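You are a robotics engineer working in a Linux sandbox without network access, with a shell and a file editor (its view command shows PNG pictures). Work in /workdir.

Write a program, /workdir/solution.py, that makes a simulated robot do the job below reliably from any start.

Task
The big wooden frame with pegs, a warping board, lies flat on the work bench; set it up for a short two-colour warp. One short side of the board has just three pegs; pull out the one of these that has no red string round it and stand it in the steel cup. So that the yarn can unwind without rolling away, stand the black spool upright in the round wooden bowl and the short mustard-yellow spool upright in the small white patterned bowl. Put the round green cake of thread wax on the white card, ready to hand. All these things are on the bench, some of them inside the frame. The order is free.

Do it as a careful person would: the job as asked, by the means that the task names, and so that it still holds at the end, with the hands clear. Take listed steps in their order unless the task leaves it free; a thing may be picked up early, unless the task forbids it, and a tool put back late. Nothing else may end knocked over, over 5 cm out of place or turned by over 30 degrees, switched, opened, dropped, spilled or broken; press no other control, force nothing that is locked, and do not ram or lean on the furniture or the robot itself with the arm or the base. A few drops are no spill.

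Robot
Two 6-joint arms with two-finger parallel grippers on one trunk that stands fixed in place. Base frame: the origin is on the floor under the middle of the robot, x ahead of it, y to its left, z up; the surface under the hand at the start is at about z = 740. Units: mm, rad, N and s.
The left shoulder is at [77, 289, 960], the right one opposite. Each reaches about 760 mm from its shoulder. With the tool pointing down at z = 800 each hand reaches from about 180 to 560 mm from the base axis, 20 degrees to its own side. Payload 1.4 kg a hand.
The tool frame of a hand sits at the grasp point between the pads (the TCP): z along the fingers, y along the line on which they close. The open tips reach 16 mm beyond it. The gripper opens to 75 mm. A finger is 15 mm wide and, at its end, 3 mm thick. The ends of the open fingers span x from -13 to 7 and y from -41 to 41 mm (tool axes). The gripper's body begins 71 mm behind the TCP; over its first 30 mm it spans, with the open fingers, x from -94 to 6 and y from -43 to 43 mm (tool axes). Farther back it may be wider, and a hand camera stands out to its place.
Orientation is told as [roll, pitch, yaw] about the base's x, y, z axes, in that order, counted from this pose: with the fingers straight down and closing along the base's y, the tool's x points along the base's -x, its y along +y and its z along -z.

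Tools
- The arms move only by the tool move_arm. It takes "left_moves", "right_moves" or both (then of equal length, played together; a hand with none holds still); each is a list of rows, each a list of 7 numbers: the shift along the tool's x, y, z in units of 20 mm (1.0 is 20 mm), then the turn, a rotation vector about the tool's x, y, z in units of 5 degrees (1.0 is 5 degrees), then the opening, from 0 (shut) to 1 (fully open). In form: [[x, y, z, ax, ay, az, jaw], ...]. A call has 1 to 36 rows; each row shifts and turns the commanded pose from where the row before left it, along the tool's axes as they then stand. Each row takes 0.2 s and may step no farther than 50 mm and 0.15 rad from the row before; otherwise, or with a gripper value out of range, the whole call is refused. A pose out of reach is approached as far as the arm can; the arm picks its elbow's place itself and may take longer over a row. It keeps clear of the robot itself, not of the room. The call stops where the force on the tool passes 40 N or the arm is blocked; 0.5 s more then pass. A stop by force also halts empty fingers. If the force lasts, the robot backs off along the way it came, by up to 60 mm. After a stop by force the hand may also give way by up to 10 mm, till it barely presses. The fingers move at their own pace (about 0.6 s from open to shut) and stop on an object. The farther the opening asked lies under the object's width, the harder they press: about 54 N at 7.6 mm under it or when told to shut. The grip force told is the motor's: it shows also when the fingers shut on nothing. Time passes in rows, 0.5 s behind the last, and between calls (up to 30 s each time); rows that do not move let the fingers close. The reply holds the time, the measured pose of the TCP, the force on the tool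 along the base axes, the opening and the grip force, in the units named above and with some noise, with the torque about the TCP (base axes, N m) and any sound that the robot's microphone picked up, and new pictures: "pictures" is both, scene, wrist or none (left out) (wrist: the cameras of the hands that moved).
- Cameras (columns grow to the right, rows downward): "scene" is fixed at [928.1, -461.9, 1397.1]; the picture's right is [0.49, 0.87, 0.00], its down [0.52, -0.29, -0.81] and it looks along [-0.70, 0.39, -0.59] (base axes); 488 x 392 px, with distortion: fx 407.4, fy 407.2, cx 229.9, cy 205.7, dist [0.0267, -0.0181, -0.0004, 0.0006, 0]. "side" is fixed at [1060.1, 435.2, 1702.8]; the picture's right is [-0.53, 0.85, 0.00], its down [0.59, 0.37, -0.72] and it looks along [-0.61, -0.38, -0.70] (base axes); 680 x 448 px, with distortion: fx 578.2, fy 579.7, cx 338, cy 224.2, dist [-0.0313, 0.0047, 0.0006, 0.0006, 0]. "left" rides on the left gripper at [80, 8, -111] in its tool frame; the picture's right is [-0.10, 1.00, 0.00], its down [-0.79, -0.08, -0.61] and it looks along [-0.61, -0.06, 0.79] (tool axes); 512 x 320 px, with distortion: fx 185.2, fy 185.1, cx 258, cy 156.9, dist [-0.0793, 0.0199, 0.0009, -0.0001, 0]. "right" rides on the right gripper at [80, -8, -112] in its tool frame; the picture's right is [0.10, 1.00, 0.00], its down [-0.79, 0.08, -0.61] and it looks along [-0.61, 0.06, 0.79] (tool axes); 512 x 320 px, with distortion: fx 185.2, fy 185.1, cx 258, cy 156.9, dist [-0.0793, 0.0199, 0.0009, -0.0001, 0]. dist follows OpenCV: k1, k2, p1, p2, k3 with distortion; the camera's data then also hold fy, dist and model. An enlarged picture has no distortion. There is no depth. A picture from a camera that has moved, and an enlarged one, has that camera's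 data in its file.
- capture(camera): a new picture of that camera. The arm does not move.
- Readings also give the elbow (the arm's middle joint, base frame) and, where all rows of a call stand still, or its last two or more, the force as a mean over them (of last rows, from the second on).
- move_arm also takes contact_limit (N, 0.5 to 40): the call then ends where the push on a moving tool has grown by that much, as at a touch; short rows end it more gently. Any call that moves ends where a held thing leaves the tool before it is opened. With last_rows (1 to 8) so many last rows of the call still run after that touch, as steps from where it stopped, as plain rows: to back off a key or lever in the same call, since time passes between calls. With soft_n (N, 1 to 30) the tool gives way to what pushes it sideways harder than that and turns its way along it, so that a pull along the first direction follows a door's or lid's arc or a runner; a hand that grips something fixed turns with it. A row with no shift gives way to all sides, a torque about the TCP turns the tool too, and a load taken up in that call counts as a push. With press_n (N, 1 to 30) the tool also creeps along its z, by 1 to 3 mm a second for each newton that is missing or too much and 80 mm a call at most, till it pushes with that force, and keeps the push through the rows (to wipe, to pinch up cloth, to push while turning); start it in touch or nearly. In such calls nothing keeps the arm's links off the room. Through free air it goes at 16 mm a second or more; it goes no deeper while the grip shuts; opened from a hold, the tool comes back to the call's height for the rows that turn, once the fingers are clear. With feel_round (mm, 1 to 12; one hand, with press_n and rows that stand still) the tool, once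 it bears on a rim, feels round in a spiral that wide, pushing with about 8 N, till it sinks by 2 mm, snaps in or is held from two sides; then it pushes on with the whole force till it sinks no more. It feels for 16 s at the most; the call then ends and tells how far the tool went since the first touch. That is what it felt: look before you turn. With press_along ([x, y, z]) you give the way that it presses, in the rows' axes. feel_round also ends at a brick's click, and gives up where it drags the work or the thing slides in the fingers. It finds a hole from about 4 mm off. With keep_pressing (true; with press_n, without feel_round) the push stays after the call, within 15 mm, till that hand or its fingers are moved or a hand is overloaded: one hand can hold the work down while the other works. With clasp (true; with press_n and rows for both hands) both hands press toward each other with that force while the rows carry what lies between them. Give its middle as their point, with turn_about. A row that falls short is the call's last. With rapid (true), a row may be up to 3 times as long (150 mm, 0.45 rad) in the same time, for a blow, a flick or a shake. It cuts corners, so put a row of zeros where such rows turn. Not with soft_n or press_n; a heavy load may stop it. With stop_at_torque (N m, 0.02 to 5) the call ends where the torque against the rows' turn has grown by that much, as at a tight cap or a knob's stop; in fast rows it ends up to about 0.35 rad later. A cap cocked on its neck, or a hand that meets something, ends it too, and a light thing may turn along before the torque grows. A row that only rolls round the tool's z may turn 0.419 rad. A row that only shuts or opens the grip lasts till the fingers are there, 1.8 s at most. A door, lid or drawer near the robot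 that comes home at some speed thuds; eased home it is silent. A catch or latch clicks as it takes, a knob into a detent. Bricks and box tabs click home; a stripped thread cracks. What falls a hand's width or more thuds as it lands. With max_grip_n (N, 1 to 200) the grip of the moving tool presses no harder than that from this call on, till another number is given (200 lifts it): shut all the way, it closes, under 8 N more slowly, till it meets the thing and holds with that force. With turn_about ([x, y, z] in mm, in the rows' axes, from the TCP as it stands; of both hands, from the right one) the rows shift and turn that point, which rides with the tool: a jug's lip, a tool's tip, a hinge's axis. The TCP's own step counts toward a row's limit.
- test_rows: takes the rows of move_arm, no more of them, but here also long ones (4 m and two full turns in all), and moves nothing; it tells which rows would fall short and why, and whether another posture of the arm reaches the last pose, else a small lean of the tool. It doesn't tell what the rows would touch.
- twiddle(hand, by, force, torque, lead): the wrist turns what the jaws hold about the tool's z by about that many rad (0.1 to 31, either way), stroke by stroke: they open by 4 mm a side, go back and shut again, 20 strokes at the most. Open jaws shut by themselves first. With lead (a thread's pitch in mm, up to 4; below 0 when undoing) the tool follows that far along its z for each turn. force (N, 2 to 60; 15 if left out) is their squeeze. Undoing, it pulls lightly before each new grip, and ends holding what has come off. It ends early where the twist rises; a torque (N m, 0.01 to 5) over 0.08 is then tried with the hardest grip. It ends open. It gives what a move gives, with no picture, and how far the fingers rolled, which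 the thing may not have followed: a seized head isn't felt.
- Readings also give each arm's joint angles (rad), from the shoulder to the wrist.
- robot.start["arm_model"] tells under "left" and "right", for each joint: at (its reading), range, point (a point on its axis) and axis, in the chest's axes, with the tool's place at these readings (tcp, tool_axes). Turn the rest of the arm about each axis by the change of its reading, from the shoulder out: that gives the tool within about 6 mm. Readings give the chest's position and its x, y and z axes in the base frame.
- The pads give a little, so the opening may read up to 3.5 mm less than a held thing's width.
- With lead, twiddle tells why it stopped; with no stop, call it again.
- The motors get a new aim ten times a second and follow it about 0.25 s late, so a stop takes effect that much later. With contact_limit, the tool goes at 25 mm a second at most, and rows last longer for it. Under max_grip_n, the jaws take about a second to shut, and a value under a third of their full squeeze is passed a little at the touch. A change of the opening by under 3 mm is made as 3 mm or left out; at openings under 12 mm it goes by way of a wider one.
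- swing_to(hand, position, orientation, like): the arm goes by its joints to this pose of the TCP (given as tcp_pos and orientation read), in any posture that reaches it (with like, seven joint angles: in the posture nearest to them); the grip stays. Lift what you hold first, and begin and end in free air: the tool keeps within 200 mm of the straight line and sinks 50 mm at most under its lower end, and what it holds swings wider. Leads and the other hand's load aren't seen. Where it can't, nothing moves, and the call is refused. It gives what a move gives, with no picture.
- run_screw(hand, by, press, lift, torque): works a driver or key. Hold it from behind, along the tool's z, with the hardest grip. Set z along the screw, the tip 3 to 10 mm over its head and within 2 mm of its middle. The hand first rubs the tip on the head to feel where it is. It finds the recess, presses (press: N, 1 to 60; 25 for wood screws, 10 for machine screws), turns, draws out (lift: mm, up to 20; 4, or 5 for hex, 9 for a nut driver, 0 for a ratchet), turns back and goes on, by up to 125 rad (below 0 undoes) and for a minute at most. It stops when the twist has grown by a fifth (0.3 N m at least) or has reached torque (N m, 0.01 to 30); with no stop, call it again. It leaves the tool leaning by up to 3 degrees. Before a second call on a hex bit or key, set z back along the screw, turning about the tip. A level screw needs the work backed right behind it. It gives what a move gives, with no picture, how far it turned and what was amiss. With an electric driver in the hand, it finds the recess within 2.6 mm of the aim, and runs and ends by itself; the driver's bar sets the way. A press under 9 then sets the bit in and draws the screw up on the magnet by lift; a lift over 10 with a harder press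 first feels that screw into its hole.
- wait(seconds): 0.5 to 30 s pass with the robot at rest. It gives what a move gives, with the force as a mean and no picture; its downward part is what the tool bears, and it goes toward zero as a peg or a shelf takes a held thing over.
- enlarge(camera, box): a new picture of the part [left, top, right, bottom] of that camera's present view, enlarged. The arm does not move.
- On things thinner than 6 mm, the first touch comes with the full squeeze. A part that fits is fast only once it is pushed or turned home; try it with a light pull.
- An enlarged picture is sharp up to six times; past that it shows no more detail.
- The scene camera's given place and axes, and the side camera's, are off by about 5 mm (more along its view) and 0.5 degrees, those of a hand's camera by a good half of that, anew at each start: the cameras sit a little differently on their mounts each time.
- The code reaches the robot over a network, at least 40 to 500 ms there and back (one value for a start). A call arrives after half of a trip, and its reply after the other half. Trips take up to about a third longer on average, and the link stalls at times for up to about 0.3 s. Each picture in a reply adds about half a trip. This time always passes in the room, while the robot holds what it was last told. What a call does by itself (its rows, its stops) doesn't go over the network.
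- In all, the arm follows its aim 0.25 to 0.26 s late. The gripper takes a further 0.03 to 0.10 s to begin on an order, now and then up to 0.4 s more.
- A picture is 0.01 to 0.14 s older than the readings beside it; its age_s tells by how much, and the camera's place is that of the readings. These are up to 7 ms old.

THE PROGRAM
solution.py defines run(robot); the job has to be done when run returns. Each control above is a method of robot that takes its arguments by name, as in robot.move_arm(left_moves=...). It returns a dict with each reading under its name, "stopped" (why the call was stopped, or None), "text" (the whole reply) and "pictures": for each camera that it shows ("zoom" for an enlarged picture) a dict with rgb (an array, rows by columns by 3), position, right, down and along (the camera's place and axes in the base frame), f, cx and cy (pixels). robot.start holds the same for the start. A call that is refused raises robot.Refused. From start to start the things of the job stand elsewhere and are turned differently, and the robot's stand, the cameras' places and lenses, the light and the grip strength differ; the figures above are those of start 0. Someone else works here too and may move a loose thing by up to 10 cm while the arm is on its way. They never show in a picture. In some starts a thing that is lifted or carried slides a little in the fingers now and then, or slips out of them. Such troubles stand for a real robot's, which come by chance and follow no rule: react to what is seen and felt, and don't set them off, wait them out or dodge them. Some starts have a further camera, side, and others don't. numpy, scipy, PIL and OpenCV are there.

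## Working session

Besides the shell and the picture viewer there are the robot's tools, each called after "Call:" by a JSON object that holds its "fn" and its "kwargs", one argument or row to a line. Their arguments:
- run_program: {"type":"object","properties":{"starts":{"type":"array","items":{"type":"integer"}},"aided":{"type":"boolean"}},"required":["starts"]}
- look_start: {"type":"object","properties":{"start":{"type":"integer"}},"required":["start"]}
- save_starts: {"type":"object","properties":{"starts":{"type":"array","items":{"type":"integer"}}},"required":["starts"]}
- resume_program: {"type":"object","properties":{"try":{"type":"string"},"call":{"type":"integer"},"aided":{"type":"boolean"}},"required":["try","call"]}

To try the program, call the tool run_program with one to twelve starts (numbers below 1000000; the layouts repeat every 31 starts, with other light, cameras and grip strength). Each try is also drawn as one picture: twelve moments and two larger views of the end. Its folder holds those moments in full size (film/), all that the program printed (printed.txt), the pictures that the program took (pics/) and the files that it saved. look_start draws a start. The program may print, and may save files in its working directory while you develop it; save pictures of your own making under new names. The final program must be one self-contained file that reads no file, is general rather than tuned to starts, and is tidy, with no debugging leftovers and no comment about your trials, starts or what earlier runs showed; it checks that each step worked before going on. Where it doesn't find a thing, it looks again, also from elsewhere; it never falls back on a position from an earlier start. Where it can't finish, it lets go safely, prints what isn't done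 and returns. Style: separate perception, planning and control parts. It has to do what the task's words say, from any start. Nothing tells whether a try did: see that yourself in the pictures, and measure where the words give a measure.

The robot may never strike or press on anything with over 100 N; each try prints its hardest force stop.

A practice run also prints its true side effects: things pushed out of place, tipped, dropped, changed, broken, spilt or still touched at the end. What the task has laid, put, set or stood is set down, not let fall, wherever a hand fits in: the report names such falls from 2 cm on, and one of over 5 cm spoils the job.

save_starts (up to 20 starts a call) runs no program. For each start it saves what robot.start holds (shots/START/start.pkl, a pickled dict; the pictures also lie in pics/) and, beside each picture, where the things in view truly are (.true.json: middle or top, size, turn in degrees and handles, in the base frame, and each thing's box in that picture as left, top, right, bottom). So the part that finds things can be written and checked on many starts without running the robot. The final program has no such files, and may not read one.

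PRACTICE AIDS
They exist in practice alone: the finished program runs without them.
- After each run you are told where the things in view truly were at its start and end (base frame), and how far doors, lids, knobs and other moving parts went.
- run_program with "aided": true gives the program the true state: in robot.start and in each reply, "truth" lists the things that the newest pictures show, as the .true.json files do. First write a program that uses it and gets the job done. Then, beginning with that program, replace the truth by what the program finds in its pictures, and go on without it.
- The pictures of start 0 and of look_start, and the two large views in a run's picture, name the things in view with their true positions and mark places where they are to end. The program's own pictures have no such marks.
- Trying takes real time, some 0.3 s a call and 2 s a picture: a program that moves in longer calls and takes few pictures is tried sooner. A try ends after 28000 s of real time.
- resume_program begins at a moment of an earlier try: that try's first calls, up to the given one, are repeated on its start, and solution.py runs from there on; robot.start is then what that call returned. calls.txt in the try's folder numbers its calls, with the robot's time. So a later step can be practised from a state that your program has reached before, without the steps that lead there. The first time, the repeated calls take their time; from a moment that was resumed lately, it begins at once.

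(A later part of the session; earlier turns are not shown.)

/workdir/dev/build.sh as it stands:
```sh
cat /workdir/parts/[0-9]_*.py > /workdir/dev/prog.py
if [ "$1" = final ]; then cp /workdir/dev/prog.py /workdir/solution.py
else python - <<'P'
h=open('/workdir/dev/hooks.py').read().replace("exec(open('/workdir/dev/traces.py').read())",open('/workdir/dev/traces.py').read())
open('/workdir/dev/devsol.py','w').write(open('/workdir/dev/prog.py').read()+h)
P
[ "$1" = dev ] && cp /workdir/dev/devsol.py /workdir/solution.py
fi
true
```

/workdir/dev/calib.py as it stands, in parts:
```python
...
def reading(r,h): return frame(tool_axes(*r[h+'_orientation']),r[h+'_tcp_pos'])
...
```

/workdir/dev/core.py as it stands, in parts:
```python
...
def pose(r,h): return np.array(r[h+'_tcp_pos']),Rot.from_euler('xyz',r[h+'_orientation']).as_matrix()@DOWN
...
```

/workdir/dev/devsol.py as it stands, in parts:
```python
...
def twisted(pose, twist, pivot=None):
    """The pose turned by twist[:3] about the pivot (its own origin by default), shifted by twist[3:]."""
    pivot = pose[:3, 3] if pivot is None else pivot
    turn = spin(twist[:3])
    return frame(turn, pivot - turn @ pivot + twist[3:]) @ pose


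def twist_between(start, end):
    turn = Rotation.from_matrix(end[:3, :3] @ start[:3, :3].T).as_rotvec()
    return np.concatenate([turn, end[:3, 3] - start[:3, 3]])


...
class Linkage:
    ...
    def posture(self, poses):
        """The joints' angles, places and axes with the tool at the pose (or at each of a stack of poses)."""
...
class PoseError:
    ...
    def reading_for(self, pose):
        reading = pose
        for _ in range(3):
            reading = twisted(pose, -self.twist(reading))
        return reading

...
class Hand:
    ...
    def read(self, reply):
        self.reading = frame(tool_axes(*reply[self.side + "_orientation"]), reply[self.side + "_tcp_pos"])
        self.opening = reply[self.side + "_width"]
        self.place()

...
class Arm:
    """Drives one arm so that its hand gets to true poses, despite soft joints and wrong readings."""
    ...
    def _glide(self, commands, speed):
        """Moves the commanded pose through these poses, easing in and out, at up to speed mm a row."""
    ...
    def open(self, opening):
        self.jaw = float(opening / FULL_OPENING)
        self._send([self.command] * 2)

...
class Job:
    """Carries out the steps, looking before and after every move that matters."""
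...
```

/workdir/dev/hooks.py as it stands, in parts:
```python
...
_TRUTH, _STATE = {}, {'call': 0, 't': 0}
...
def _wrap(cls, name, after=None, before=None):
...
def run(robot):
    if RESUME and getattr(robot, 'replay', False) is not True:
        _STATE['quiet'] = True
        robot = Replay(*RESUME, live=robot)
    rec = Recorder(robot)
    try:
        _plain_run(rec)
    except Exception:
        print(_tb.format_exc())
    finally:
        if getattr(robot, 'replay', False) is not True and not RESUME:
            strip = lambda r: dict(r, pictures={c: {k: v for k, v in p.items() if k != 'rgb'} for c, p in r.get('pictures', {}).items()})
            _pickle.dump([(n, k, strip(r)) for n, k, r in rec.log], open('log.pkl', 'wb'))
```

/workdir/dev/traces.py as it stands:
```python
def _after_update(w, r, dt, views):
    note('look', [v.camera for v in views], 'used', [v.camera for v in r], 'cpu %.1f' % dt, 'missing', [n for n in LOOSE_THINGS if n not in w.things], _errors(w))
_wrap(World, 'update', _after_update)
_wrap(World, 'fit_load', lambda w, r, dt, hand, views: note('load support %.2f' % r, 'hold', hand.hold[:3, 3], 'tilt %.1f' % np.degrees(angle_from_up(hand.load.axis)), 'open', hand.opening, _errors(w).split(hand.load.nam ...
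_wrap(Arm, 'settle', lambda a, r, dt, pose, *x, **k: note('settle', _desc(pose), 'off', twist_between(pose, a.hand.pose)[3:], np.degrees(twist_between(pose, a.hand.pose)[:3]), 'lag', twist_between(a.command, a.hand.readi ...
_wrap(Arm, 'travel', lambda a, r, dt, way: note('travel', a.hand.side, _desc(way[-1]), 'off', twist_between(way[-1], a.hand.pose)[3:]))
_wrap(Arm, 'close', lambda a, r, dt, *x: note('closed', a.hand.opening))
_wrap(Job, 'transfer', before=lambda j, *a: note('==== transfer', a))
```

Call:
{"fn": "run_program", "kwargs": {
  "starts": [0,3,24],
  "aided": true
}}

```text
start 0: the program ran to its end; ended at 64 s after 34 calls; force stops 0; side effects: peg is still touched; picture: runs/008_start0/film.png
truly, at the start (base frame, mm): idle peg middle [380.0, -144.0, 863.0], turned -90.0 degrees; steel cup top [360.0, 100.0, 744.0], turned -90.0 degrees; yarn spool middle [370.0, 260.0, 797.0], turned -90.0 degrees; wooden bowl top [500.0, 190.0, 747.0], turned -90.0 degrees; yarn spool middle [252.0, -371.0, 779.0], turned 102.0 degrees; patterned bowl top [389.0, -298.0, 744.0], turned 145.0 degrees; wax cake middle [420.0, 0.0, 748.0], turned -90.0 degrees; warp card middle [510.0, 70.0, 740.0], turned -86.0 degrees; steel cup middle [360.0, 100.0, 798.0], turned -90.0 degrees; wooden bowl middle [500.0, 190.0, 770.0], turned -90.0 degrees; patterned bowl middle [389.0, -298.0, 768.0], turned 145.0 degrees; warping board middle [515.0, 295.0, 776.0], turned -90.0 degrees; old warp slip middle [515.0, -75.0, 740.0], its own corners [[483.0, -9.0, 740.0], [472.0, -135.0, 740.0], [547.0, -142.0, 740.0], [558.0, -15.0, 740.0]], 100% lying open; zero key middle [562.0, -501.0, 775.0], slid to -0.0 (shut 0.0, open 4.0); end counter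 middle [550.0, -520.0, 757.0], turned -90.0 degrees; count key middle [562.0, -535.0, 775.0], slid to -0.0 (shut 0.0, open 4.0)
truly, at the end (base frame, mm): idle peg middle [376.0, -145.0, 917.0], turned -101.0 degrees; steel cup top [360.0, 100.0, 744.0], turned -90.0 degrees; yarn spool middle [370.0, 260.0, 797.0], turned -90.0 degrees; wooden bowl top [500.0, 190.0, 747.0], turned -90.0 degrees; yarn spool middle [252.0, -371.0, 779.0], turned 102.0 degrees; patterned bowl top [389.0, -298.0, 744.0], turned 145.0 degrees; wax cake middle [420.0, 0.0, 748.0], turned -90.0 degrees; warp card middle [510.0, 70.0, 740.0], turned -86.0 degrees; end peg middle [587.0, -145.0, 866.0], turned -90.0 degrees; patterned bowl middle [389.0, -298.0, 768.0], turned 145.0 degrees; old warp slip middle [515.0, -75.0, 740.0], its own corners [[483.0, -9.0, 740.0], [472.0, -135.0, 740.0], [547.0, -142.0, 740.0], [558.0, -15.0, 740.0]], 100% lying open; pencil middle [550.0, -165.0, 744.0], turned -2.0 degrees; turning peg middle [656.0, -145.0, 872.0], turned -90.0 degrees; steel cup middle [360.0, 100.0, 798.0], turned -90.0 degrees; woven sample middle [577.0, -302.0, 741.0], its own corners [[471.0, -194.0, 742.0], [476.0, -411.0, 741.0], [676.0, -407.0, 741.0], [671.0, -190.0, 741.0]], 100% lying open; tool drawer middle [386.0, -218.0, 626.0], slid to 0.0 (shut 0.0, open 300.0)
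truly, parts that move: zero key slides from 0 (shut) to 4 (open) mm: -0 at the start, -0 to -0 on the way, -0 at the end; count key slides from 0 (shut) to 4 (open) mm: -0 at the start, -0 to -0 on the way, -0 at the end; tool drawer slides from 0 (shut) to 300 (open) mm: 0 at the start, 0 to 0 on the way, 0 at the end
 -4.0] [-0.19, -0.11, -0.14] peg [380.0, -144.0, 874.0] 2 -80.0
[24 45s] stroke 11 off [  0.6   0.3 -15.9] [0.9 0.3 1.2] F [1.1, -1.8, -4.0] [-0.2, -0.15, 0.13] peg [380.0, -144.0, 875.0] 2 -100.0
[25 46s] stroke 12 off [ -0.5  -0.7 -15.2] [ 0.4  0.6 -1.1] F [0.4, 2.2, -5.0] [-0.19, -0.15, -0.15] peg [380.0, -143.0, 875.0] 2 -79.0
[26 48s] stroke 13 off [  0.7   0.4 -15.9] [1.  0.3 0.8] F [-0.3, -0.8, -5.5] [-0.2, -0.14, 0.2] peg [380.0, -144.0, 876.0] 2 -100.0
[27 50s] stroke 14 off [ -0.1  -0.2 -15.2] [ 0.4  0.6 -1.1] F [3.3, -4.1, -4.3] [-0.25, -0.15, -0.13] peg [380.0, -143.0, 876.0] 2 -80.0
[28 52s] stroke 15 off [  0.4   0.8 -16.2] [1.  0.3 1. ] F [-1.7, 2.1, -5.3] [-0.18, -0.16, 0.16] peg [380.0, -144.0, 877.0] 2 -100.0
[29 54s] stroke 16 off [ -1.2  -0.4 -15. ] [ 0.4  0.6 -1. ] F [-1.5, 3.2, -6.9] [-0.25, -0.16, -0.11] peg [380.0, -143.0, 877.0] 2 -79.0
[30 56s] stroke 17 off [  0.1   1.  -14.8] [1.1 0.2 0.6] F [-3.8, 4.8, -6.8] [-0.27, -0.23, 0.09] peg [379.0, -143.0, 879.0] 2 -101.0
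[31 58s] stroke 18 off [ -0.6  -0.5 -11.8] [ 0.3  0.7 -0.4] F [5.5, -6.2, -1.3] [-0.15, -0.05, -0.15] peg [380.0, -143.0, 882.0] 2 -79.0
[32 60s] stroke 19 off [  0.3   1.1 -14.6] [1.2 0.2 0.5] F [-7.1, 9.6, -9.7] [-0.27, -0.25, 0.06] peg [379.0, -143.0, 885.0] 2 -101.0
[33 62s] stroke 20 off [-1.2  2.6 -2.3] [ 0.4  0.3 -0.1] F [-1.5, 4.1, -1.5] [-0.03, 0.02, -0.06] peg [380.0, -139.0, 898.0] 2 -78.0
[34 64s] stroke 21 off [-2.7  0.6  1. ] [-0.1 -0.   0.4] F [-7.0, 10.1, -4.4] [-0.09, -0.08, 0.06] peg [376.0, -144.0, 917.0] 3 -101.0
Traceback (most recent call last):
  File "solution.py", line 1439, in run
    _plain_run(rec)
    ~~~~~~~~~~^^^^^
  File "solution.py", line 1312, in run
    Job(robot).run()
    ~~~~~~~~~~~~~~^^
  File "solution.py", line 1374, in new
    r = old(self, *a, **k)
  File "solution.py", line 1302, in run
    self.transfer(name, goal)
    ~~~~~~~~~~~~~^^^^^^^^^^^^
  File "solution.py", line 1374, in new
    r = old(self, *a, **k)
  File "solution.py", line 1291, in transfer
    self.pick(arm, name, hold)
    ~~~~~~~~~^^^^^^^^^^^^^^^^^
  File "solution.py", line 1250, in pick
    arm.settle(shifted(hand.pose, stance.away[:3, 3] - stance.final[:3, 3]), 5, 7)
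    ~~~~~~~~~~^^^^^^^^^^^^^^^^^^^^^^^^^^^^^^^^^^^^^^^^^^^^^^^^^^^^^^^^^^^^^^^^^^^^
  File "solution.py", line 1464, in _s
    if arm.hand.load: _pull(JOB[0], arm)
                      ~~~~~^^^^^^^^^^^^^
  File "solution.py", line 1459, in _pull
    raise Exception('stop')
Exception: stop

start 3: the program ran to its end; ended at 58 s after 30 calls; force stops 0; side effects: peg is still touched; picture: runs/008_start3/film.png
truly, at the start (base frame, mm): idle peg middle [430.0, -144.0, 863.0], turned -90.0 degrees; steel cup top [410.0, 100.0, 744.0], turned -90.0 degrees; yarn spool middle [420.0, 260.0, 797.0], turned -90.0 degrees; wooden bowl top [550.0, 190.0, 747.0], turned -90.0 degrees; yarn spool middle [318.0, -292.0, 779.0], turned 2.0 degrees; patterned bowl top [425.0, -344.0, 744.0], turned 0.0 degrees; wax cake middle [470.0, 0.0, 748.0], turned -90.0 degrees; warp card middle [560.0, 70.0, 740.0], turned -86.0 degrees; steel cup middle [410.0, 100.0, 798.0], turned -90.0 degrees; patterned bowl middle [425.0, -344.0, 768.0], turned 0.0 degrees; wooden bowl middle [550.0, 190.0, 770.0], turned -90.0 degrees; warping board middle [565.0, 295.0, 776.0], turned -90.0 degrees; old warp slip middle [565.0, -75.0, 740.0], its own corners [[533.0, -9.0, 740.0], [522.0, -135.0, 740.0], [597.0, -142.0, 740.0], [608.0, -15.0, 740.0]], 100% lying open; zero key middle [612.0, -501.0, 775.0], slid to -0.0 (shut 0.0, open 4.0); end counter middle [600.0, -520.0, 757.0], turned -90.0 degrees; count key middle [612.0, -535.0, 775.0], slid to -0.0 (shut 0.0, open 4.0)
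truly, at the end (base frame, mm): idle peg middle [427.0, -145.0, 903.0], turned -81.0 degrees; steel cup top [410.0, 100.0, 744.0], turned -90.0 degrees; yarn spool middle [420.0, 260.0, 797.0], turned -90.0 degrees; wooden bowl top [550.0, 190.0, 747.0], turned -90.0 degrees; yarn spool middle [318.0, -292.0, 779.0], turned 2.0 degrees; patterned bowl top [425.0, -344.0, 744.0], turned 0.0 degrees; wax cake middle [470.0, 0.0, 748.0], turned -90.0 degrees; warp card middle [560.0, 70.0, 740.0], turned -86.0 degrees; end peg middle [636.0, -145.0, 866.0], turned -90.0 degrees; old warp slip middle [565.0, -75.0, 740.0], its own corners [[533.0, -9.0, 740.0], [522.0, -135.0, 740.0], [597.0, -142.0, 740.0], [608.0, -15.0, 740.0]], 100% lying open; pencil middle [600.0, -165.0, 744.0], turned -2.0 degrees; patterned bowl middle [425.0, -344.0, 768.0], turned 0.0 degrees; turning peg middle [705.0, -145.0, 872.0], turned -90.0 degrees; steel cup middle [410.0, 100.0, 798.0], turned -90.0 degrees; woven sample middle [627.0, -302.0, 741.0], its own corners [[521.0, -194.0, 742.0], [526.0, -411.0, 741.0], [726.0, -407.0, 741.0], [721.0, -190.0, 741.0]], 100% lying open; tool drawer middle [436.0, -218.0, 626.0], slid to 0.0 (shut 0.0, open 300.0)
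truly, parts that move: zero key slides from 0 (shut) to 4 (open) mm: -0 at the start, -0 to -0 on the way, -0 at the end; count key slides from 0 (shut) to 4 (open) mm: -0 at the start, -0 to -0 on the way, -0 at the end; tool drawer slides from 0 (shut) to 300 (open) mm: 0 at the start, 0 to 0 on the way, 0 at the end
[1.0, -1.4, -7.1] [0.11, -0.29, 0.15] peg [429.0, -145.0, 872.0] 1 -100.0
[20 38s] stroke 4 off [ -1.   -0.3 -15. ] [-0.5  1.2 -0.8] F [0.5, 1.1, -7.1] [0.15, -0.3, -0.12] peg [429.0, -145.0, 873.0] 1 -79.0
[21 40s] stroke 5 off [ -2.9   0.1 -15.1] [-0.2  1.6  1.1] F [4.0, 0.9, -7.2] [0.24, -0.27, 0.15] peg [429.0, -145.0, 874.0] 1 -100.0
[22 42s] stroke 6 off [ -1.8  -0.6 -15.1] [-0.6  1.2 -1. ] F [-0.1, 1.1, -7.9] [0.07, -0.26, -0.12] peg [428.0, -145.0, 874.0] 1 -79.0
[23 44s] stroke 7 off [ -3.4  -0.4 -15.4] [-0.1  1.9  0.8] F [-1.0, -1.1, -7.4] [0.15, -0.27, 0.12] peg [428.0, -145.0, 875.0] 1 -101.0
[24 46s] stroke 8 off [ -2.5  -0.  -14.6] [-0.7  1.3 -0.9] F [4.0, 2.0, -6.9] [0.15, -0.31, -0.17] peg [428.0, -145.0, 876.0] 1 -79.0
[25 48s] stroke 9 off [ -4.1   0.2 -15.6] [-0.3  1.9  0.8] F [-3.2, -3.4, -9.7] [0.25, -0.38, 0.23] peg [428.0, -145.0, 877.0] 2 -101.0
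[26 50s] stroke 10 off [-3.6 -0.5 -8. ] [-0.6  1.  -0.4] F [0.9, -0.7, -3.3] [0.05, 0.06, -0.06] peg [426.0, -146.0, 874.0] 2 -81.0
[27 52s] stroke 11 off [-4.7 -0.5 -9.3] [0.  1.3 0.5] F [-2.7, -2.3, -5.2] [0.17, -0.18, 0.06] peg [426.0, -145.0, 881.0] 3 -103.0
[28 54s] stroke 12 off [ -2.8  -0.7 -11.6] [-0.6  1.2 -0.3] F [-2.2, 1.2, -6.2] [0.12, -0.22, -0.1] peg [426.0, -146.0, 884.0] 2 -81.0
[29 56s] stroke 13 off [ -4.3  -0.5 -10. ] [-0.4  1.7  0.6] F [0.3, -0.6, -2.4] [0.1, 0.05, 0.06] peg [426.0, -145.0, 891.0] 3 -103.0
[30 58s] stroke 14 off [-2.2 -0.3 -3.8] [-0.5  0.4 -0.2] F [-1.8, 0.5, -2.1] [0.01, -0.03, -0.09] peg [427.0, -145.0, 903.0] 3 -81.0
Traceback (most recent call last):
  File "solution.py", line 1439, in run
    _plain_run(rec)
    ~~~~~~~~~~^^^^^
  File "solution.py", line 1312, in run
    Job(robot).run()
    ~~~~~~~~~~~~~~^^
  File "solution.py", line 1374, in new
    r = old(self, *a, **k)
  File "solution.py", line 1302, in run
    self.transfer(name, goal)
    ~~~~~~~~~~~~~^^^^^^^^^^^^
  File "solution.py", line 1374, in new
    r = old(self, *a, **k)
  File "solution.py", line 1291, in transfer
    self.pick(arm, name, hold)
    ~~~~~~~~~^^^^^^^^^^^^^^^^^
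  File "solution.py", line 1250, in pick
    arm.settle(shifted(hand.pose, stance.away[:3, 3] - stance.final[:3, 3]), 5, 7)
    ~~~~~~~~~~^^^^^^^^^^^^^^^^^^^^^^^^^^^^^^^^^^^^^^^^^^^^^^^^^^^^^^^^^^^^^^^^^^^^
  File "solution.py", line 1464, in _s
    if arm.hand.load: _pull(JOB[0], arm)
                      ~~~~~^^^^^^^^^^^^^
  File "solution.py", line 1459, in _pull
    raise Exception('stop')
Exception: stop

start 24: the program ran to its end; ended at 67 s after 36 calls; force stops 0; side effects: peg is still touched; picture: runs/008_start24/film.png
truly, at the start (base frame, mm): idle peg middle [480.0, -144.0, 863.0], turned -90.0 degrees; steel cup top [460.0, 100.0, 744.0], turned -90.0 degrees; yarn spool middle [470.0, 260.0, 797.0], turned -90.0 degrees; wooden bowl top [600.0, 190.0, 747.0], turned -90.0 degrees; yarn spool middle [340.0, -341.0, 779.0], turned -101.0 degrees; patterned bowl top [500.0, -294.0, 744.0], turned 82.0 degrees; wax cake middle [520.0, 0.0, 748.0], turned -90.0 degrees; warp card middle [610.0, 70.0, 740.0], turned -86.0 degrees; steel cup middle [460.0, 100.0, 798.0], turned -90.0 degrees; wooden bowl middle [600.0, 190.0, 770.0], turned -90.0 degrees; patterned bowl middle [500.0, -294.0, 768.0], turned 82.0 degrees; warping board middle [615.0, 295.0, 776.0], turned -90.0 degrees
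truly, at the end (base frame, mm): idle peg middle [480.0, -141.0, 915.0], turned -79.0 degrees; steel cup top [460.0, 100.0, 744.0], turned -90.0 degrees; yarn spool middle [470.0, 260.0, 797.0], turned -90.0 degrees; wooden bowl top [600.0, 190.0, 747.0], turned -90.0 degrees; yarn spool middle [340.0, -341.0, 779.0], turned -101.0 degrees; patterned bowl top [500.0, -294.0, 744.0], turned 82.0 degrees; wax cake middle [520.0, 0.0, 748.0], turned -90.0 degrees; warp card middle [610.0, 70.0, 740.0], turned -86.0 degrees; end peg middle [685.0, -145.0, 866.0], turned -90.0 degrees; patterned bowl middle [500.0, -294.0, 768.0], turned 82.0 degrees; old warp slip middle [615.0, -75.0, 740.0], its own corners [[583.0, -9.0, 740.0], [572.0, -135.0, 740.0], [647.0, -142.0, 740.0], [658.0, -15.0, 740.0]], 100% lying open; pencil middle [650.0, -165.0, 744.0], turned -2.0 degrees; turning peg middle [754.0, -145.0, 872.0], turned -90.0 degrees; steel cup middle [460.0, 100.0, 798.0], turned -90.0 degrees; woven sample middle [677.0, -302.0, 741.0], its own corners [[571.0, -194.0, 742.0], [576.0, -411.0, 741.0], [776.0, -407.0, 741.0], [771.0, -190.0, 741.0]], 100% lying open; tool drawer middle [486.0, -218.0, 626.0], slid to 0.0 (shut 0.0, open 300.0)
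truly, parts that move: shuttle drawer slides from 0 (shut) to 300 (open) mm: 0 at the start, 0 to 0 on the way, 0 at the end; tool drawer slides from 0 (shut) to 300 (open) mm: 0 at the start, 0 to 0 on the way, 0 at the end
-5.0] [0.16, -0.17, 0.16] peg [476.0, -144.0, 875.0] 3 -101.0
[26 48s] stroke 10 off [ -4.8  -2.4 -15.6] [-1.1  1.8 -0.9] F [-6.7, -0.9, -7.6] [0.11, -0.31, -0.21] peg [476.0, -145.0, 875.0] 2 -80.0
[27 50s] stroke 11 off [ -5.3  -0.2 -15.2] [-0.3  2.5  1. ] F [2.0, -0.8, -5.4] [0.12, -0.2, 0.14] peg [476.0, -145.0, 876.0] 2 -101.0
[28 52s] stroke 12 off [ -5.2  -2.6 -15.4] [-0.9  1.8 -1. ] F [-1.0, 1.0, -4.9] [0.05, -0.14, -0.15] peg [476.0, -145.0, 877.0] 2 -80.0
[29 54s] stroke 13 off [ -5.6   0.  -15.4] [-0.4  2.5  0.9] F [-1.0, -2.4, -6.2] [0.12, -0.18, 0.14] peg [476.0, -144.0, 878.0] 2 -101.0
[30 56s] stroke 14 off [ -5.3  -2.3 -14.2] [-1.1  1.8 -0.9] F [-1.8, 0.1, -3.8] [-0.02, -0.04, -0.12] peg [476.0, -145.0, 879.0] 2 -80.0
[31 57s] stroke 15 off [ -5.7   0.2 -14.5] [-0.4  2.3  0.6] F [0.1, -1.1, -5.5] [0.14, -0.16, 0.11] peg [476.0, -144.0, 881.0] 3 -101.0
[32 59s] stroke 16 off [ -5.4  -2.4 -14.5] [-1.   1.7 -0.8] F [-0.9, 0.3, -6.1] [0.0, -0.16, -0.08] peg [476.0, -145.0, 882.0] 2 -80.0
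[33 61s] stroke 17 off [ -6.4   0.1 -13.6] [-0.4  2.2  0.5] F [0.2, -0.6, -4.7] [0.11, -0.16, 0.11] peg [475.0, -144.0, 885.0] 3 -101.0
[34 63s] stroke 18 off [-4.  -1.4 -6.9] [-0.9  1.4 -0.4] F [-2.2, 0.2, -1.9] [-0.03, 0.08, -0.03] peg [477.0, -144.0, 894.0] 3 -80.0
[35 65s] stroke 19 off [-2.6 -1.2 -8.6] [-0.3  1.   0.3] F [1.7, -0.7, -3.3] [0.02, 0.0, 0.09] peg [480.0, -145.0, 902.0] 4 -102.0
[36 67s] stroke 20 off [-2.2  0.4 -3.2] [-0.5  0.3 -0.3] F [-2.3, 0.1, -1.7] [0.0, -0.03, -0.05] peg [480.0, -141.0, 915.0] 4 -79.0
Traceback (most recent call last):
  File "solution.py", line 1439, in run
    _plain_run(rec)
    ~~~~~~~~~~^^^^^
  File "solution.py", line 1312, in run
    Job(robot).run()
    ~~~~~~~~~~~~~~^^
  File "solution.py", line 1374, in new
    r = old(self, *a, **k)
  File "solution.py", line 1302, in run
    self.transfer(name, goal)
    ~~~~~~~~~~~~~^^^^^^^^^^^^
  File "solution.py", line 1374, in new
    r = old(self, *a, **k)
  File "solution.py", line 1291, in transfer
    self.pick(arm, name, hold)
    ~~~~~~~~~^^^^^^^^^^^^^^^^^
  File "solution.py", line 1250, in pick
    arm.settle(shifted(hand.pose, stance.away[:3, 3] - stance.final[:3, 3]), 5, 7)
    ~~~~~~~~~~^^^^^^^^^^^^^^^^^^^^^^^^^^^^^^^^^^^^^^^^^^^^^^^^^^^^^^^^^^^^^^^^^^^^
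  File "solution.py", line 1464, in _s
    if arm.hand.load: _pull(JOB[0], arm)
                      ~~~~~^^^^^^^^^^^^^
  File "solution.py", line 1459, in _pull
    raise Exception('stop')
Exception: stop
```

```bash
cd /workdir/runs; for d in 008*; do echo $d; grep -v look $d/printed.txt | grep '^\[' | cut -c1-200; done
```

```text
008_start0
[0 0s] ==== transfer ('peg', 'cup')
[1 10s] travel right [ 250. -410.  985.] h0 t0 off [ 0.8 -0.7 -0.6]
[3 15s] travel left [ 348.6 -103.3  990.8] h-52 t31 off [0.1 4.  3. ]
[7 18s] settle [ 362.7 -122.2  952.5] h-52 t31 off [-0.7 -1.   0.7] [-0.2  0.2 -0.3] lag [-0.5  3.1  3.6]
[10 21s] settle [ 375.8 -139.7  916.6] h-52 t31 off [ 0.  -0.8 -0. ] [-0.1 -0.   0. ] lag [-0.9  0.5  4.5]
[12 23s] closed 14.0
[13 24s] stroke 0 off [ 0.5 -0.9 -9.6] [ 0.1  0.1 -0.9] F [-2.9, 5.4, -6.2] [-0.22, -0.18, -0.13] peg [381.0, -144.0, 868.0] 2 -80.0
[14 26s] stroke 1 off [  1.1  -0.9 -15.8] [0.7 0.  1.1] F [-5.1, 6.7, -7.1] [-0.25, -0.21, 0.16] peg [381.0, -145.0, 869.0] 1 -100.0
[15 28s] stroke 2 off [  0.5  -1.2 -14.8] [ 0.2  0.2 -0.8] F [-0.7, 1.6, -5.4] [-0.25, -0.17, -0.14] peg [381.0, -144.0, 869.0] 1 -79.0
[16 30s] stroke 3 off [  1.7  -0.3 -15.5] [0.7 0.2 1. ] F [-1.9, 3.2, -7.2] [-0.26, -0.23, 0.12] peg [381.0, -145.0, 870.0] 1 -100.0
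[17 32s] stroke 4 off [  0.8  -1.4 -14.8] [ 0.3  0.7 -0.9] F [-2.6, 5.4, -6.5] [-0.25, -0.2, -0.15] peg [381.0, -144.0, 871.0] 1 -79.0
[18 34s] stroke 5 off [  1.3  -0.3 -15.5] [0.9 0.3 1. ] F [2.8, -5.3, -3.3] [-0.16, -0.16, 0.15] peg [380.0, -144.0, 872.0] 1 -100.0
[19 36s] stroke 6 off [  0.4  -0.9 -15.4] [ 0.3  0.7 -0.9] F [-2.4, 4.1, -6.7] [-0.27, -0.23, -0.16] peg [381.0, -144.0, 872.0] 2 -79.0
[20 37s] stroke 7 off [  0.8   0.2 -15.7] [0.9 0.3 0.9] F [-4.0, 4.2, -7.4] [-0.31, -0.2, 0.1] peg [380.0, -144.0, 873.0] 2 -101.0
[21 39s] stroke 8 off [ -0.3  -1.2 -14.5] [ 0.4  0.5 -0.6] F [4.2, -5.0, -4.0] [-0.22, -0.2, -0.16] peg [380.0, -144.0, 873.0] 2 -79.0
[22 41s] stroke 9 off [  0.7  -0.1 -16.3] [0.9 0.2 1. ] F [1.5, -1.2, -3.8] [-0.23, -0.15, 0.16] peg [380.0, -144.0, 874.0] 2 -100.0
[23 43s] stroke 10 off [ -0.4  -1.  -14.9] [ 0.4  0.6 -1.1] F [1.4, -0.6, -4.0] [-0.19, -0.11, -0.14] peg [380.0, -144.0, 874.0] 2 -80.0
[24 45s] stroke 11 off [  0.6   0.3 -15.9] [0.9 0.3 1.2] F [1.1, -1.8, -4.0] [-0.2, -0.15, 0.13] peg [380.0, -144.0, 875.0] 2 -100.0
[25 46s] stroke 12 off [ -0.5  -0.7 -15.2] [ 0.4  0.6 -1.1] F [0.4, 2.2, -5.0] [-0.19, -0.15, -0.15] peg [380.0, -143.0, 875.0] 2 -79.0
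[26 48s] stroke 13 off [  0.7   0.4 -15.9] [1.  0.3 0.8] F [-0.3, -0.8, -5.5] [-0.2, -0.14, 0.2] peg [380.0, -144.0, 876.0] 2 -100.0
[27 50s] stroke 14 off [ -0.1  -0.2 -15.2] [ 0.4  0.6 -1.1] F [3.3, -4.1, -4.3] [-0.25, -0.15, -0.13] peg [380.0, -143.0, 876.0] 2 -80.0
[28 52s] stroke 15 off [  0.4   0.8 -16.2] [1.  0.3 1. ] F [-1.7, 2.1, -5.3] [-0.18, -0.16, 0.16] peg [380.0, -144.0, 877.0] 2 -100.0
[29 54s] stroke 16 off [ -1.2  -0.4 -15. ] [ 0.4  0.6 -1. ] F [-1.5, 3.2, -6.9] [-0.25, -0.16, -0.11] peg [380.0, -143.0, 877.0] 2 -79.0
[30 56s] stroke 17 off [  0.1   1.  -14.8] [1.1 0.2 0.6] F [-3.8, 4.8, -6.8] [-0.27, -0.23, 0.09] peg [379.0, -143.0, 879.0] 2 -101.0
[31 58s] stroke 18 off [ -0.6  -0.5 -11.8] [ 0.3  0.7 -0.4] F [5.5, -6.2, -1.3] [-0.15, -0.05, -0.15] peg [380.0, -143.0, 882.0] 2 -79.0
[32 60s] stroke 19 off [  0.3   1.1 -14.6] [1.2 0.2 0.5] F [-7.1, 9.6, -9.7] [-0.27, -0.25, 0.06] peg [379.0, -143.0, 885.0] 2 -101.0
[33 62s] stroke 20 off [-1.2  2.6 -2.3] [ 0.4  0.3 -0.1] F [-1.5, 4.1, -1.5] [-0.03, 0.02, -0.06] peg [380.0, -139.0, 898.0] 2 -78.0
[34 64s] stroke 21 off [-2.7  0.6  1. ] [-0.1 -0.   0.4] F [-7.0, 10.1, -4.4] [-0.09, -0.08, 0.06] peg [376.0, -144.0, 917.0] 3 -101.0
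008_start24
[0 0s] ==== transfer ('peg', 'cup')
[1 12s] travel left [250. 400. 985.] h0 t0 off [-1.8 -3.  -1.7]
[3 16s] travel right [ 415.7 -167.2  977.2] h22 t45 off [-0.4 -0.7  2.5]
[8 21s] settle [ 445.5 -155.8  945.4] h22 t45 off [ 2.2 -0.   1.8] [ 0.2 -0.3 -0.1] lag [-0.4 -0.7 -0. ]
[13 26s] settle [ 473.2 -145.2  915.8] h22 t45 off [ 1.3 -0.   0.4] [0. 0. 0.] lag [-0.2  2.7  1.2]
[15 28s] closed 14.1
[16 29s] stroke 0 off [ -1.3  -0.5 -10.1] [-0.3  0.2 -1.1] F [-2.6, -0.1, -5.5] [0.08, -0.27, -0.11] peg [479.0, -144.0, 868.0] 2 -80.0
[17 31s] stroke 1 off [ -2.9   0.3 -15.3] [-0.1  1.5  1. ] F [-4.7, -3.2, -8.3] [0.15, -0.34, 0.17] peg [479.0, -144.0, 869.0] 2 -101.0
[18 33s] stroke 2 off [ -3.6  -2.2 -14.7] [-0.8  1.4 -0.8] F [3.7, 1.8, -6.2] [0.13, -0.23, -0.08] peg [478.0, -145.0, 870.0] 2 -80.0
[19 35s] stroke 3 off [ -4.3   0.1 -15.8] [-0.2  2.1  1.1] F [-0.8, -0.9, -6.1] [0.14, -0.17, 0.19] peg [478.0, -145.0, 871.0] 2 -101.0
[20 37s] stroke 4 off [ -4.2  -1.8 -15. ] [-1.1  1.5 -0.9] F [-1.2, 0.3, -7.5] [0.13, -0.28, -0.12] peg [477.0, -145.0, 871.0] 2 -80.0
[21 39s] stroke 5 off [ -5.    0.3 -15.4] [-0.3  2.1  0.8] F [1.5, -0.8, -6.1] [0.18, -0.23, 0.15] peg [477.0, -144.0, 872.0] 3 -101.0
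[22 41s] stroke 6 off [ -4.2  -2.2 -15.3] [-1.1  1.8 -0.8] F [-6.7, -1.3, -8.1] [0.08, -0.25, -0.19] peg [477.0, -145.0, 873.0] 2 -80.0
[23 42s] stroke 7 off [ -4.7   0.4 -15.3] [-0.4  2.5  0.9] F [-0.4, -2.5, -5.6] [0.17, -0.21, 0.2] peg [477.0, -144.0, 874.0] 2 -101.0
[24 44s] stroke 8 off [ -4.8  -1.7 -15.5] [-1.2  1.6 -1. ] F [-1.8, -0.3, -5.6] [0.08, -0.17, -0.15] peg [477.0, -145.0, 874.0] 2 -80.0
[25 46s] stroke 9 off [ -5.6   0.1 -15.3] [-0.5  2.3  1.2] F [3.5, 0.8, -5.0] [0.16, -0.17, 0.16] peg [476.0, -144.0, 875.0] 3 -101.0
[26 48s] stroke 10 off [ -4.8  -2.4 -15.6] [-1.1  1.8 -0.9] F [-6.7, -0.9, -7.6] [0.11, -0.31, -0.21] peg [476.0, -145.0, 875.0] 2 -80.0
[27 50s] stroke 11 off [ -5.3  -0.2 -15.2] [-0.3  2.5  1. ] F [2.0, -0.8, -5.4] [0.12, -0.2, 0.14] peg [476.0, -145.0, 876.0] 2 -101.0
[28 52s] stroke 12 off [ -5.2  -2.6 -15.4] [-0.9  1.8 -1. ] F [-1.0, 1.0, -4.9] [0.05, -0.14, -0.15] peg [476.0, -145.0, 877.0] 2 -80.0
[29 54s] stroke 13 off [ -5.6   0.  -15.4] [-0.4  2.5  0.9] F [-1.0, -2.4, -6.2] [0.12, -0.18, 0.14] peg [476.0, -144.0, 878.0] 2 -101.0
[30 56s] stroke 14 off [ -5.3  -2.3 -14.2] [-1.1  1.8 -0.9] F [-1.8, 0.1, -3.8] [-0.02, -0.04, -0.12] peg [476.0, -145.0, 879.0] 2 -80.0
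[31 57s] stroke 15 off [ -5.7   0.2 -14.5] [-0.4  2.3  0.6] F [0.1, -1.1, -5.5] [0.14, -0.16, 0.11] peg [476.0, -144.0, 881.0] 3 -101.0
[32 59s] stroke 16 off [ -5.4  -2.4 -14.5] [-1.   1.7 -0.8] F [-0.9, 0.3, -6.1] [0.0, -0.16, -0.08] peg [476.0, -145.0, 882.0] 2 -80.0
[33 61s] stroke 17 off [ -6.4   0.1 -13.6] [-0.4  2.2  0.5] F [0.2, -0.6, -4.7] [0.11, -0.16, 0.11] peg [475.0, -144.0, 885.0] 3 -101.0
[34 63s] stroke 18 off [-4.  -1.4 -6.9] [-0.9  1.4 -0.4] F [-2.2, 0.2, -1.9] [-0.03, 0.08, -0.03] peg [477.0, -144.0, 894.0] 3 -80.0
[35 65s] stroke 19 off [-2.6 -1.2 -8.6] [-0.3  1.   0.3] F [1.7, -0.7, -3.3] [0.02, 0.0, 0.09] peg [480.0, -145.0, 902.0] 4 -102.0
[36 67s] stroke 20 off [-2.2  0.4 -3.2] [-0.5  0.3 -0.3] F [-2.3, 0.1, -1.7] [0.0, -0.03, -0.05] peg [480.0, -141.0, 915.0] 4 -79.0
008_start3
[0 0s] ==== transfer ('peg', 'cup')
[1 12s] travel left [250. 400. 985.] h0 t0 off [-1.3 -0.6 -1. ]
[3 16s] travel right [ 376.4 -165.9  987.6] h22 t35 off [-1.8 -0.3  1.5]
[8 21s] settle [ 400.6 -157.   950.8] h22 t35 off [ 1.4 -0.1  0.6] [-0.1 -0.4 -0.1] lag [ 2.  -2.3  5.5]
[13 27s] settle [ 423.3 -148.6  916.4] h22 t35 off [ 0.  -0.4 -1.5] [ 0.1  0.1 -0.2] lag [-2.7 -0.4 -3.9]
[15 29s] closed 14.1
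[16 30s] stroke 0 off [  0.3   0.9 -10.1] [-0.2  0.3 -0.5] F [-5.8, 0.0, -8.1] [0.18, -0.39, -0.16] peg [430.0, -144.0, 869.0] 1 -79.0
[17 32s] stroke 1 off [ -1.5   0.4 -14.6] [-0.   1.4  0.7] F [-1.3, -3.4, -8.6] [0.22, -0.45, 0.13] peg [430.0, -145.0, 870.0] 1 -101.0
[18 34s] stroke 2 off [ -0.6   0.3 -15.1] [-0.6  1.  -0.9] F [-3.4, -0.3, -9.0] [0.16, -0.36, -0.17] peg [429.0, -145.0, 871.0] 1 -79.0
[19 36s] stroke 3 off [ -2.5   0.2 -15. ] [-0.1  1.5  0.9] F [1.0, -1.4, -7.1] [0.11, -0.29, 0.15] peg [429.0, -145.0, 872.0] 1 -100.0
[20 38s] stroke 4 off [ -1.   -0.3 -15. ] [-0.5  1.2 -0.8] F [0.5, 1.1, -7.1] [0.15, -0.3, -0.12] peg [429.0, -145.0, 873.0] 1 -79.0
[21 40s] stroke 5 off [ -2.9   0.1 -15.1] [-0.2  1.6  1.1] F [4.0, 0.9, -7.2] [0.24, -0.27, 0.15] peg [429.0, -145.0, 874.0] 1 -100.0
[22 42s] stroke 6 off [ -1.8  -0.6 -15.1] [-0.6  1.2 -1. ] F [-0.1, 1.1, -7.9] [0.07, -0.26, -0.12] peg [428.0, -145.0, 874.0] 1 -79.0
[23 44s] stroke 7 off [ -3.4  -0.4 -15.4] [-0.1  1.9  0.8] F [-1.0, -1.1, -7.4] [0.15, -0.27, 0.12] peg [428.0, -145.0, 875.0] 1 -101.0
[24 46s] stroke 8 off [ -2.5  -0.  -14.6] [-0.7  1.3 -0.9] F [4.0, 2.0, -6.9] [0.15, -0.31, -0.17] peg [428.0, -145.0, 876.0] 1 -79.0
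[25 48s] stroke 9 off [ -4.1   0.2 -15.6] [-0.3  1.9  0.8] F [-3.2, -3.4, -9.7] [0.25, -0.38, 0.23] peg [428.0, -145.0, 877.0] 2 -101.0
[26 50s] stroke 10 off [-3.6 -0.5 -8. ] [-0.6  1.  -0.4] F [0.9, -0.7, -3.3] [0.05, 0.06, -0.06] peg [426.0, -146.0, 874.0] 2 -81.0
[27 52s] stroke 11 off [-4.7 -0.5 -9.3] [0.  1.3 0.5] F [-2.7, -2.3, -5.2] [0.17, -0.18, 0.06] peg [426.0, -145.0, 881.0] 3 -103.0
[28 54s] stroke 12 off [ -2.8  -0.7 -11.6] [-0.6  1.2 -0.3] F [-2.2, 1.2, -6.2] [0.12, -0.22, -0.1] peg [426.0, -146.0, 884.0] 2 -81.0
[29 56s] stroke 13 off [ -4.3  -0.5 -10. ] [-0.4  1.7  0.6] F [0.3, -0.6, -2.4] [0.1, 0.05, 0.06] peg [426.0, -145.0, 891.0] 3 -103.0
[30 58s] stroke 14 off [-2.2 -0.3 -3.8] [-0.5  0.4 -0.2] F [-1.8, 0.5, -2.1] [0.01, -0.03, -0.09] peg [427.0, -145.0, 903.0] 3 -81.0
```

```bash
cd /workdir; cat > dev/exp_pull.py <<'E'

STEPS = (("peg", "cup"),)
VAR = dict(angle=0.2, lead=14, share=0.8)
def _pull(self, arm):
    hand, peg = arm.hand, arm.hand.load
    start, axis, pivot = hand.pose, peg.axis, peg.middle
    _, points, axes = hand.linkage.posture(hand.reading)
    J = np.vstack([axes.T, np.cross(axes, hand.reading[:3, 3] - points).T])
    give = J @ (np.array([1, 1, 1, 2, 8, 8]) * (axis @ J[3:])); give /= give[3:] @ axis; give[3:] -= axis
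    print('give', np.degrees(give[:3]) * 10, give[3:] * 10)
    for stroke in range(24):
        risen = (hand.pose[:3, 3] - start[:3, 3]) @ axis
        if risen > 35: break
        aim = twisted(start, np.r_[(-1) ** stroke * VAR['angle'] * axis, (risen + VAR['lead']) * axis], pivot)
        arm._glide([twisted(hand.error.reading_for(aim), give * VAR['lead'] * VAR['share'])], 8)
        r = self.robot.log[-1][2]; t = _TRUTH['peg']
        print(stroke, twist_between(aim, hand.pose)[3:], np.degrees(twist_between(aim, hand.pose)[:2]), r[hand.side + '_force'][2], r[hand.side + '_moment'], t['centre'], t['tilt'])
    raise SystemExit()
_settle = Arm.settle
def _s(arm, *a, **k):
    if arm.hand.load: _pull(JOB[0], arm)
    return _settle(arm, *a, **k)
Arm.settle = _s
JOB = []
_wrap(Job, 'run', before=lambda j: JOB.append(j))
Job.tell_pegs_apart = lambda j: None
E
sed -i 's/    except Exception:\n        print(_tb/XX/' dev/hooks.py; python - <<'E'
h=open('/workdir/dev/hooks.py').read()
h=h.replace("    except Exception:\n        print(_tb","    except SystemExit as e:\n        print(e)\n    except Exception:\n        print(_tb")
open('/workdir/dev/hooks.py','w').write(h)
E
sh dev/build.sh; (cat dev/devsol.py dev/exp_pull.py; echo "RESUME=('008_start24',15)") > solution.py
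```

```text
(no output)
```

Call:
{"fn": "resume_program", "kwargs": {
  "try": "008_start24",
  "call": 15,
  "aided": true
}}

```text
start 24: the program ran to its end; ended at 81 s after 24 calls; force stops 0; side effects: peg is still touched; picture: runs/009_start24/film.png
truly, at the start (base frame, mm): idle peg middle [480.0, -144.0, 863.0], turned -90.0 degrees; steel cup top [460.0, 100.0, 744.0], turned -90.0 degrees; yarn spool middle [470.0, 260.0, 797.0], turned -90.0 degrees; wooden bowl top [600.0, 190.0, 747.0], turned -90.0 degrees; yarn spool middle [340.0, -341.0, 779.0], turned -101.0 degrees; patterned bowl top [500.0, -294.0, 744.0], turned 82.0 degrees; wax cake middle [520.0, 0.0, 748.0], turned -90.0 degrees; warp card middle [610.0, 70.0, 740.0], turned -86.0 degrees; steel cup middle [460.0, 100.0, 798.0], turned -90.0 degrees; wooden bowl middle [600.0, 190.0, 770.0], turned -90.0 degrees; patterned bowl middle [500.0, -294.0, 768.0], turned 82.0 degrees; warping board middle [615.0, 295.0, 776.0], turned -90.0 degrees
truly, at the end (base frame, mm): idle peg middle [479.0, -144.0, 885.0], turned -101.0 degrees; steel cup top [460.0, 100.0, 744.0], turned -90.0 degrees; yarn spool middle [470.0, 260.0, 797.0], turned -90.0 degrees; wooden bowl top [600.0, 190.0, 747.0], turned -90.0 degrees; yarn spool middle [340.0, -341.0, 779.0], turned -101.0 degrees; patterned bowl top [500.0, -294.0, 744.0], turned 82.0 degrees; wax cake middle [520.0, 0.0, 748.0], turned -90.0 degrees; warp card middle [610.0, 70.0, 740.0], turned -86.0 degrees; end peg middle [687.0, -144.0, 868.0], turned -90.0 degrees; patterned bowl middle [500.0, -294.0, 768.0], turned 82.0 degrees; old warp slip middle [615.0, -75.0, 740.0], its own corners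 [[583.0, -9.0, 740.0], [572.0, -135.0, 740.0], [647.0, -142.0, 740.0], [658.0, -15.0, 740.0]], 100% lying open; pencil middle [650.0, -165.0, 744.0], turned -2.0 degrees; steel cup middle [460.0, 100.0, 798.0], turned -90.0 degrees; turning peg middle [756.0, -144.0, 874.0], turned -90.0 degrees; tool drawer middle [486.0, -218.0, 626.0], slid to 0.0 (shut 0.0, open 300.0); woven sample middle [677.0, -302.0, 741.0], its own corners [[571.0, -194.0, 742.0], [576.0, -411.0, 741.0], [776.0, -407.0, 741.0], [771.0, -190.0, 741.0]], 100% lying open
truly, parts that move: shuttle drawer slides from 0 (shut) to 300 (open) mm: 0 at the start, 0 to 0 on the way, 0 at the end; tool drawer slides from 0 (shut) to 300 (open) mm: 0 at the start, 0 to 0 on the way, 0 at the end
[15 28s] closed 14.1
give [ 0.6 -1.6  0.1] [4.9 1.9 0. ]
0 [-0.3  0.4 -8.4] [ 0.1 -0.3] -3.5 [0.02, -0.04, -0.16] [480.0, -144.0, 868.0] 2
1 [  0.2   0.7 -13.6] [0.3 0.2] -5.2 [0.09, -0.2, 0.14] [480.0, -144.0, 869.0] 2
2 [ -0.    0.3 -13.5] [-0.  -0.1] -5.7 [0.07, -0.18, -0.12] [480.0, -144.0, 869.0] 2
3 [  0.2   1.  -13.3] [0.2 0.3] -4.4 [0.06, -0.19, 0.17] [480.0, -144.0, 870.0] 2
4 [ -0.5  -0.2 -13.5] [ 0.1 -0.1] -4.9 [0.09, -0.17, -0.12] [480.0, -144.0, 870.0] 2
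5 [ -0.2   1.1 -13.6] [0.1 0.4] -5.6 [0.08, -0.24, 0.11] [480.0, -144.0, 871.0] 2
6 [ -0.3   0.1 -13.7] [ 0. -0.] -5.0 [0.12, -0.21, -0.13] [480.0, -144.0, 871.0] 2
7 [ -0.5   1.6 -13.1] [-0.1  0.4] -3.8 [0.07, -0.17, 0.14] [480.0, -144.0, 872.0] 2
8 [ -0.6   0.3 -13.8] [-0.2 -0. ] -4.5 [0.11, -0.21, -0.14] [479.0, -144.0, 873.0] 2
9 [ -0.7   0.9 -13.5] [0.1 0.3] -4.7 [0.09, -0.21, 0.15] [480.0, -144.0, 873.0] 2
10 [ -0.9  -0.2 -13.4] [-0.  -0.1] -4.6 [0.07, -0.19, -0.15] [479.0, -144.0, 873.0] 2
11 [ -0.4   1.2 -13.7] [-0.   0.6] -3.1 [0.07, -0.16, 0.11] [480.0, -144.0, 874.0] 2
12 [ -0.7   0.1 -13.5] [-0.1  0.2] -5.6 [0.1, -0.17, -0.14] [479.0, -144.0, 874.0] 2
13 [ -0.4   1.  -13.5] [0.1 0.5] -2.4 [0.08, -0.09, 0.19] [480.0, -144.0, 875.0] 2
14 [ -1.1   0.3 -13.5] [-0.2  0. ] -4.9 [0.07, -0.16, -0.14] [479.0, -144.0, 875.0] 2
15 [ -0.7   1.2 -13.7] [-0.1  0.5] -3.4 [0.1, -0.14, 0.13] [479.0, -144.0, 876.0] 2
16 [ -0.8  -0.2 -13.6] [-0.1  0.2] -4.3 [0.06, -0.1, -0.17] [479.0, -144.0, 876.0] 2
17 [ -0.6   1.  -13.2] [0.1 0.7] -2.9 [0.05, -0.15, 0.15] [479.0, -144.0, 877.0] 2
18 [ -1.    0.7 -12.6] [-0.3  0.2] -3.2 [0.06, -0.16, -0.08] [479.0, -143.0, 879.0] 2
19 [ -0.9   0.9 -12.5] [0.1 0.5] -2.2 [0.05, -0.09, 0.08] [479.0, -144.0, 880.0] 2
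20 [ -1.1   0.6 -12.8] [-0.3  0.1] -5.6 [0.08, -0.23, -0.08] [479.0, -143.0, 881.0] 2
21 [ -0.8   0.8 -13. ] [0.2 0.6] -4.4 [0.14, -0.17, 0.08] [479.0, -144.0, 883.0] 2
22 [ -0.9   0.2 -12.7] [-0.3  0.2] -4.8 [0.1, -0.2, -0.08] [479.0, -143.0, 884.0] 2
23 [ -0.5   0.9 -13. ] [0.1 0.8] -2.6 [0.14, -0.15, 0.1] [479.0, -144.0, 885.0] 2
```

```bash
cd /workdir; python - <<'E'
import cv2,numpy as np,glob
fs=[f'runs/005_start0/pics/{i:03d}_zoom.png' for i in range(6,15)]
ims=[cv2.resize(cv2.imread(f),(300,300)) for f in fs]; print([cv2.imread(f).shape for f in fs])
a=np.vstack([np.hstack(ims[i::3]) for i in range(3)])
b=cv2.resize(cv2.imread('runs/005_start0/pics/003_right.png'),(720,450)); b=np.vstack([b,b*0])
cv2.imwrite('viz/a.png',np.hstack([a,b]))
E
```

```text
[(320, 512, 3), (392, 488, 3), (449, 680, 3), (320, 512, 3), (392, 488, 3), (449, 680, 3), (320, 512, 3), (392, 488, 3), (449, 680, 3)]
```

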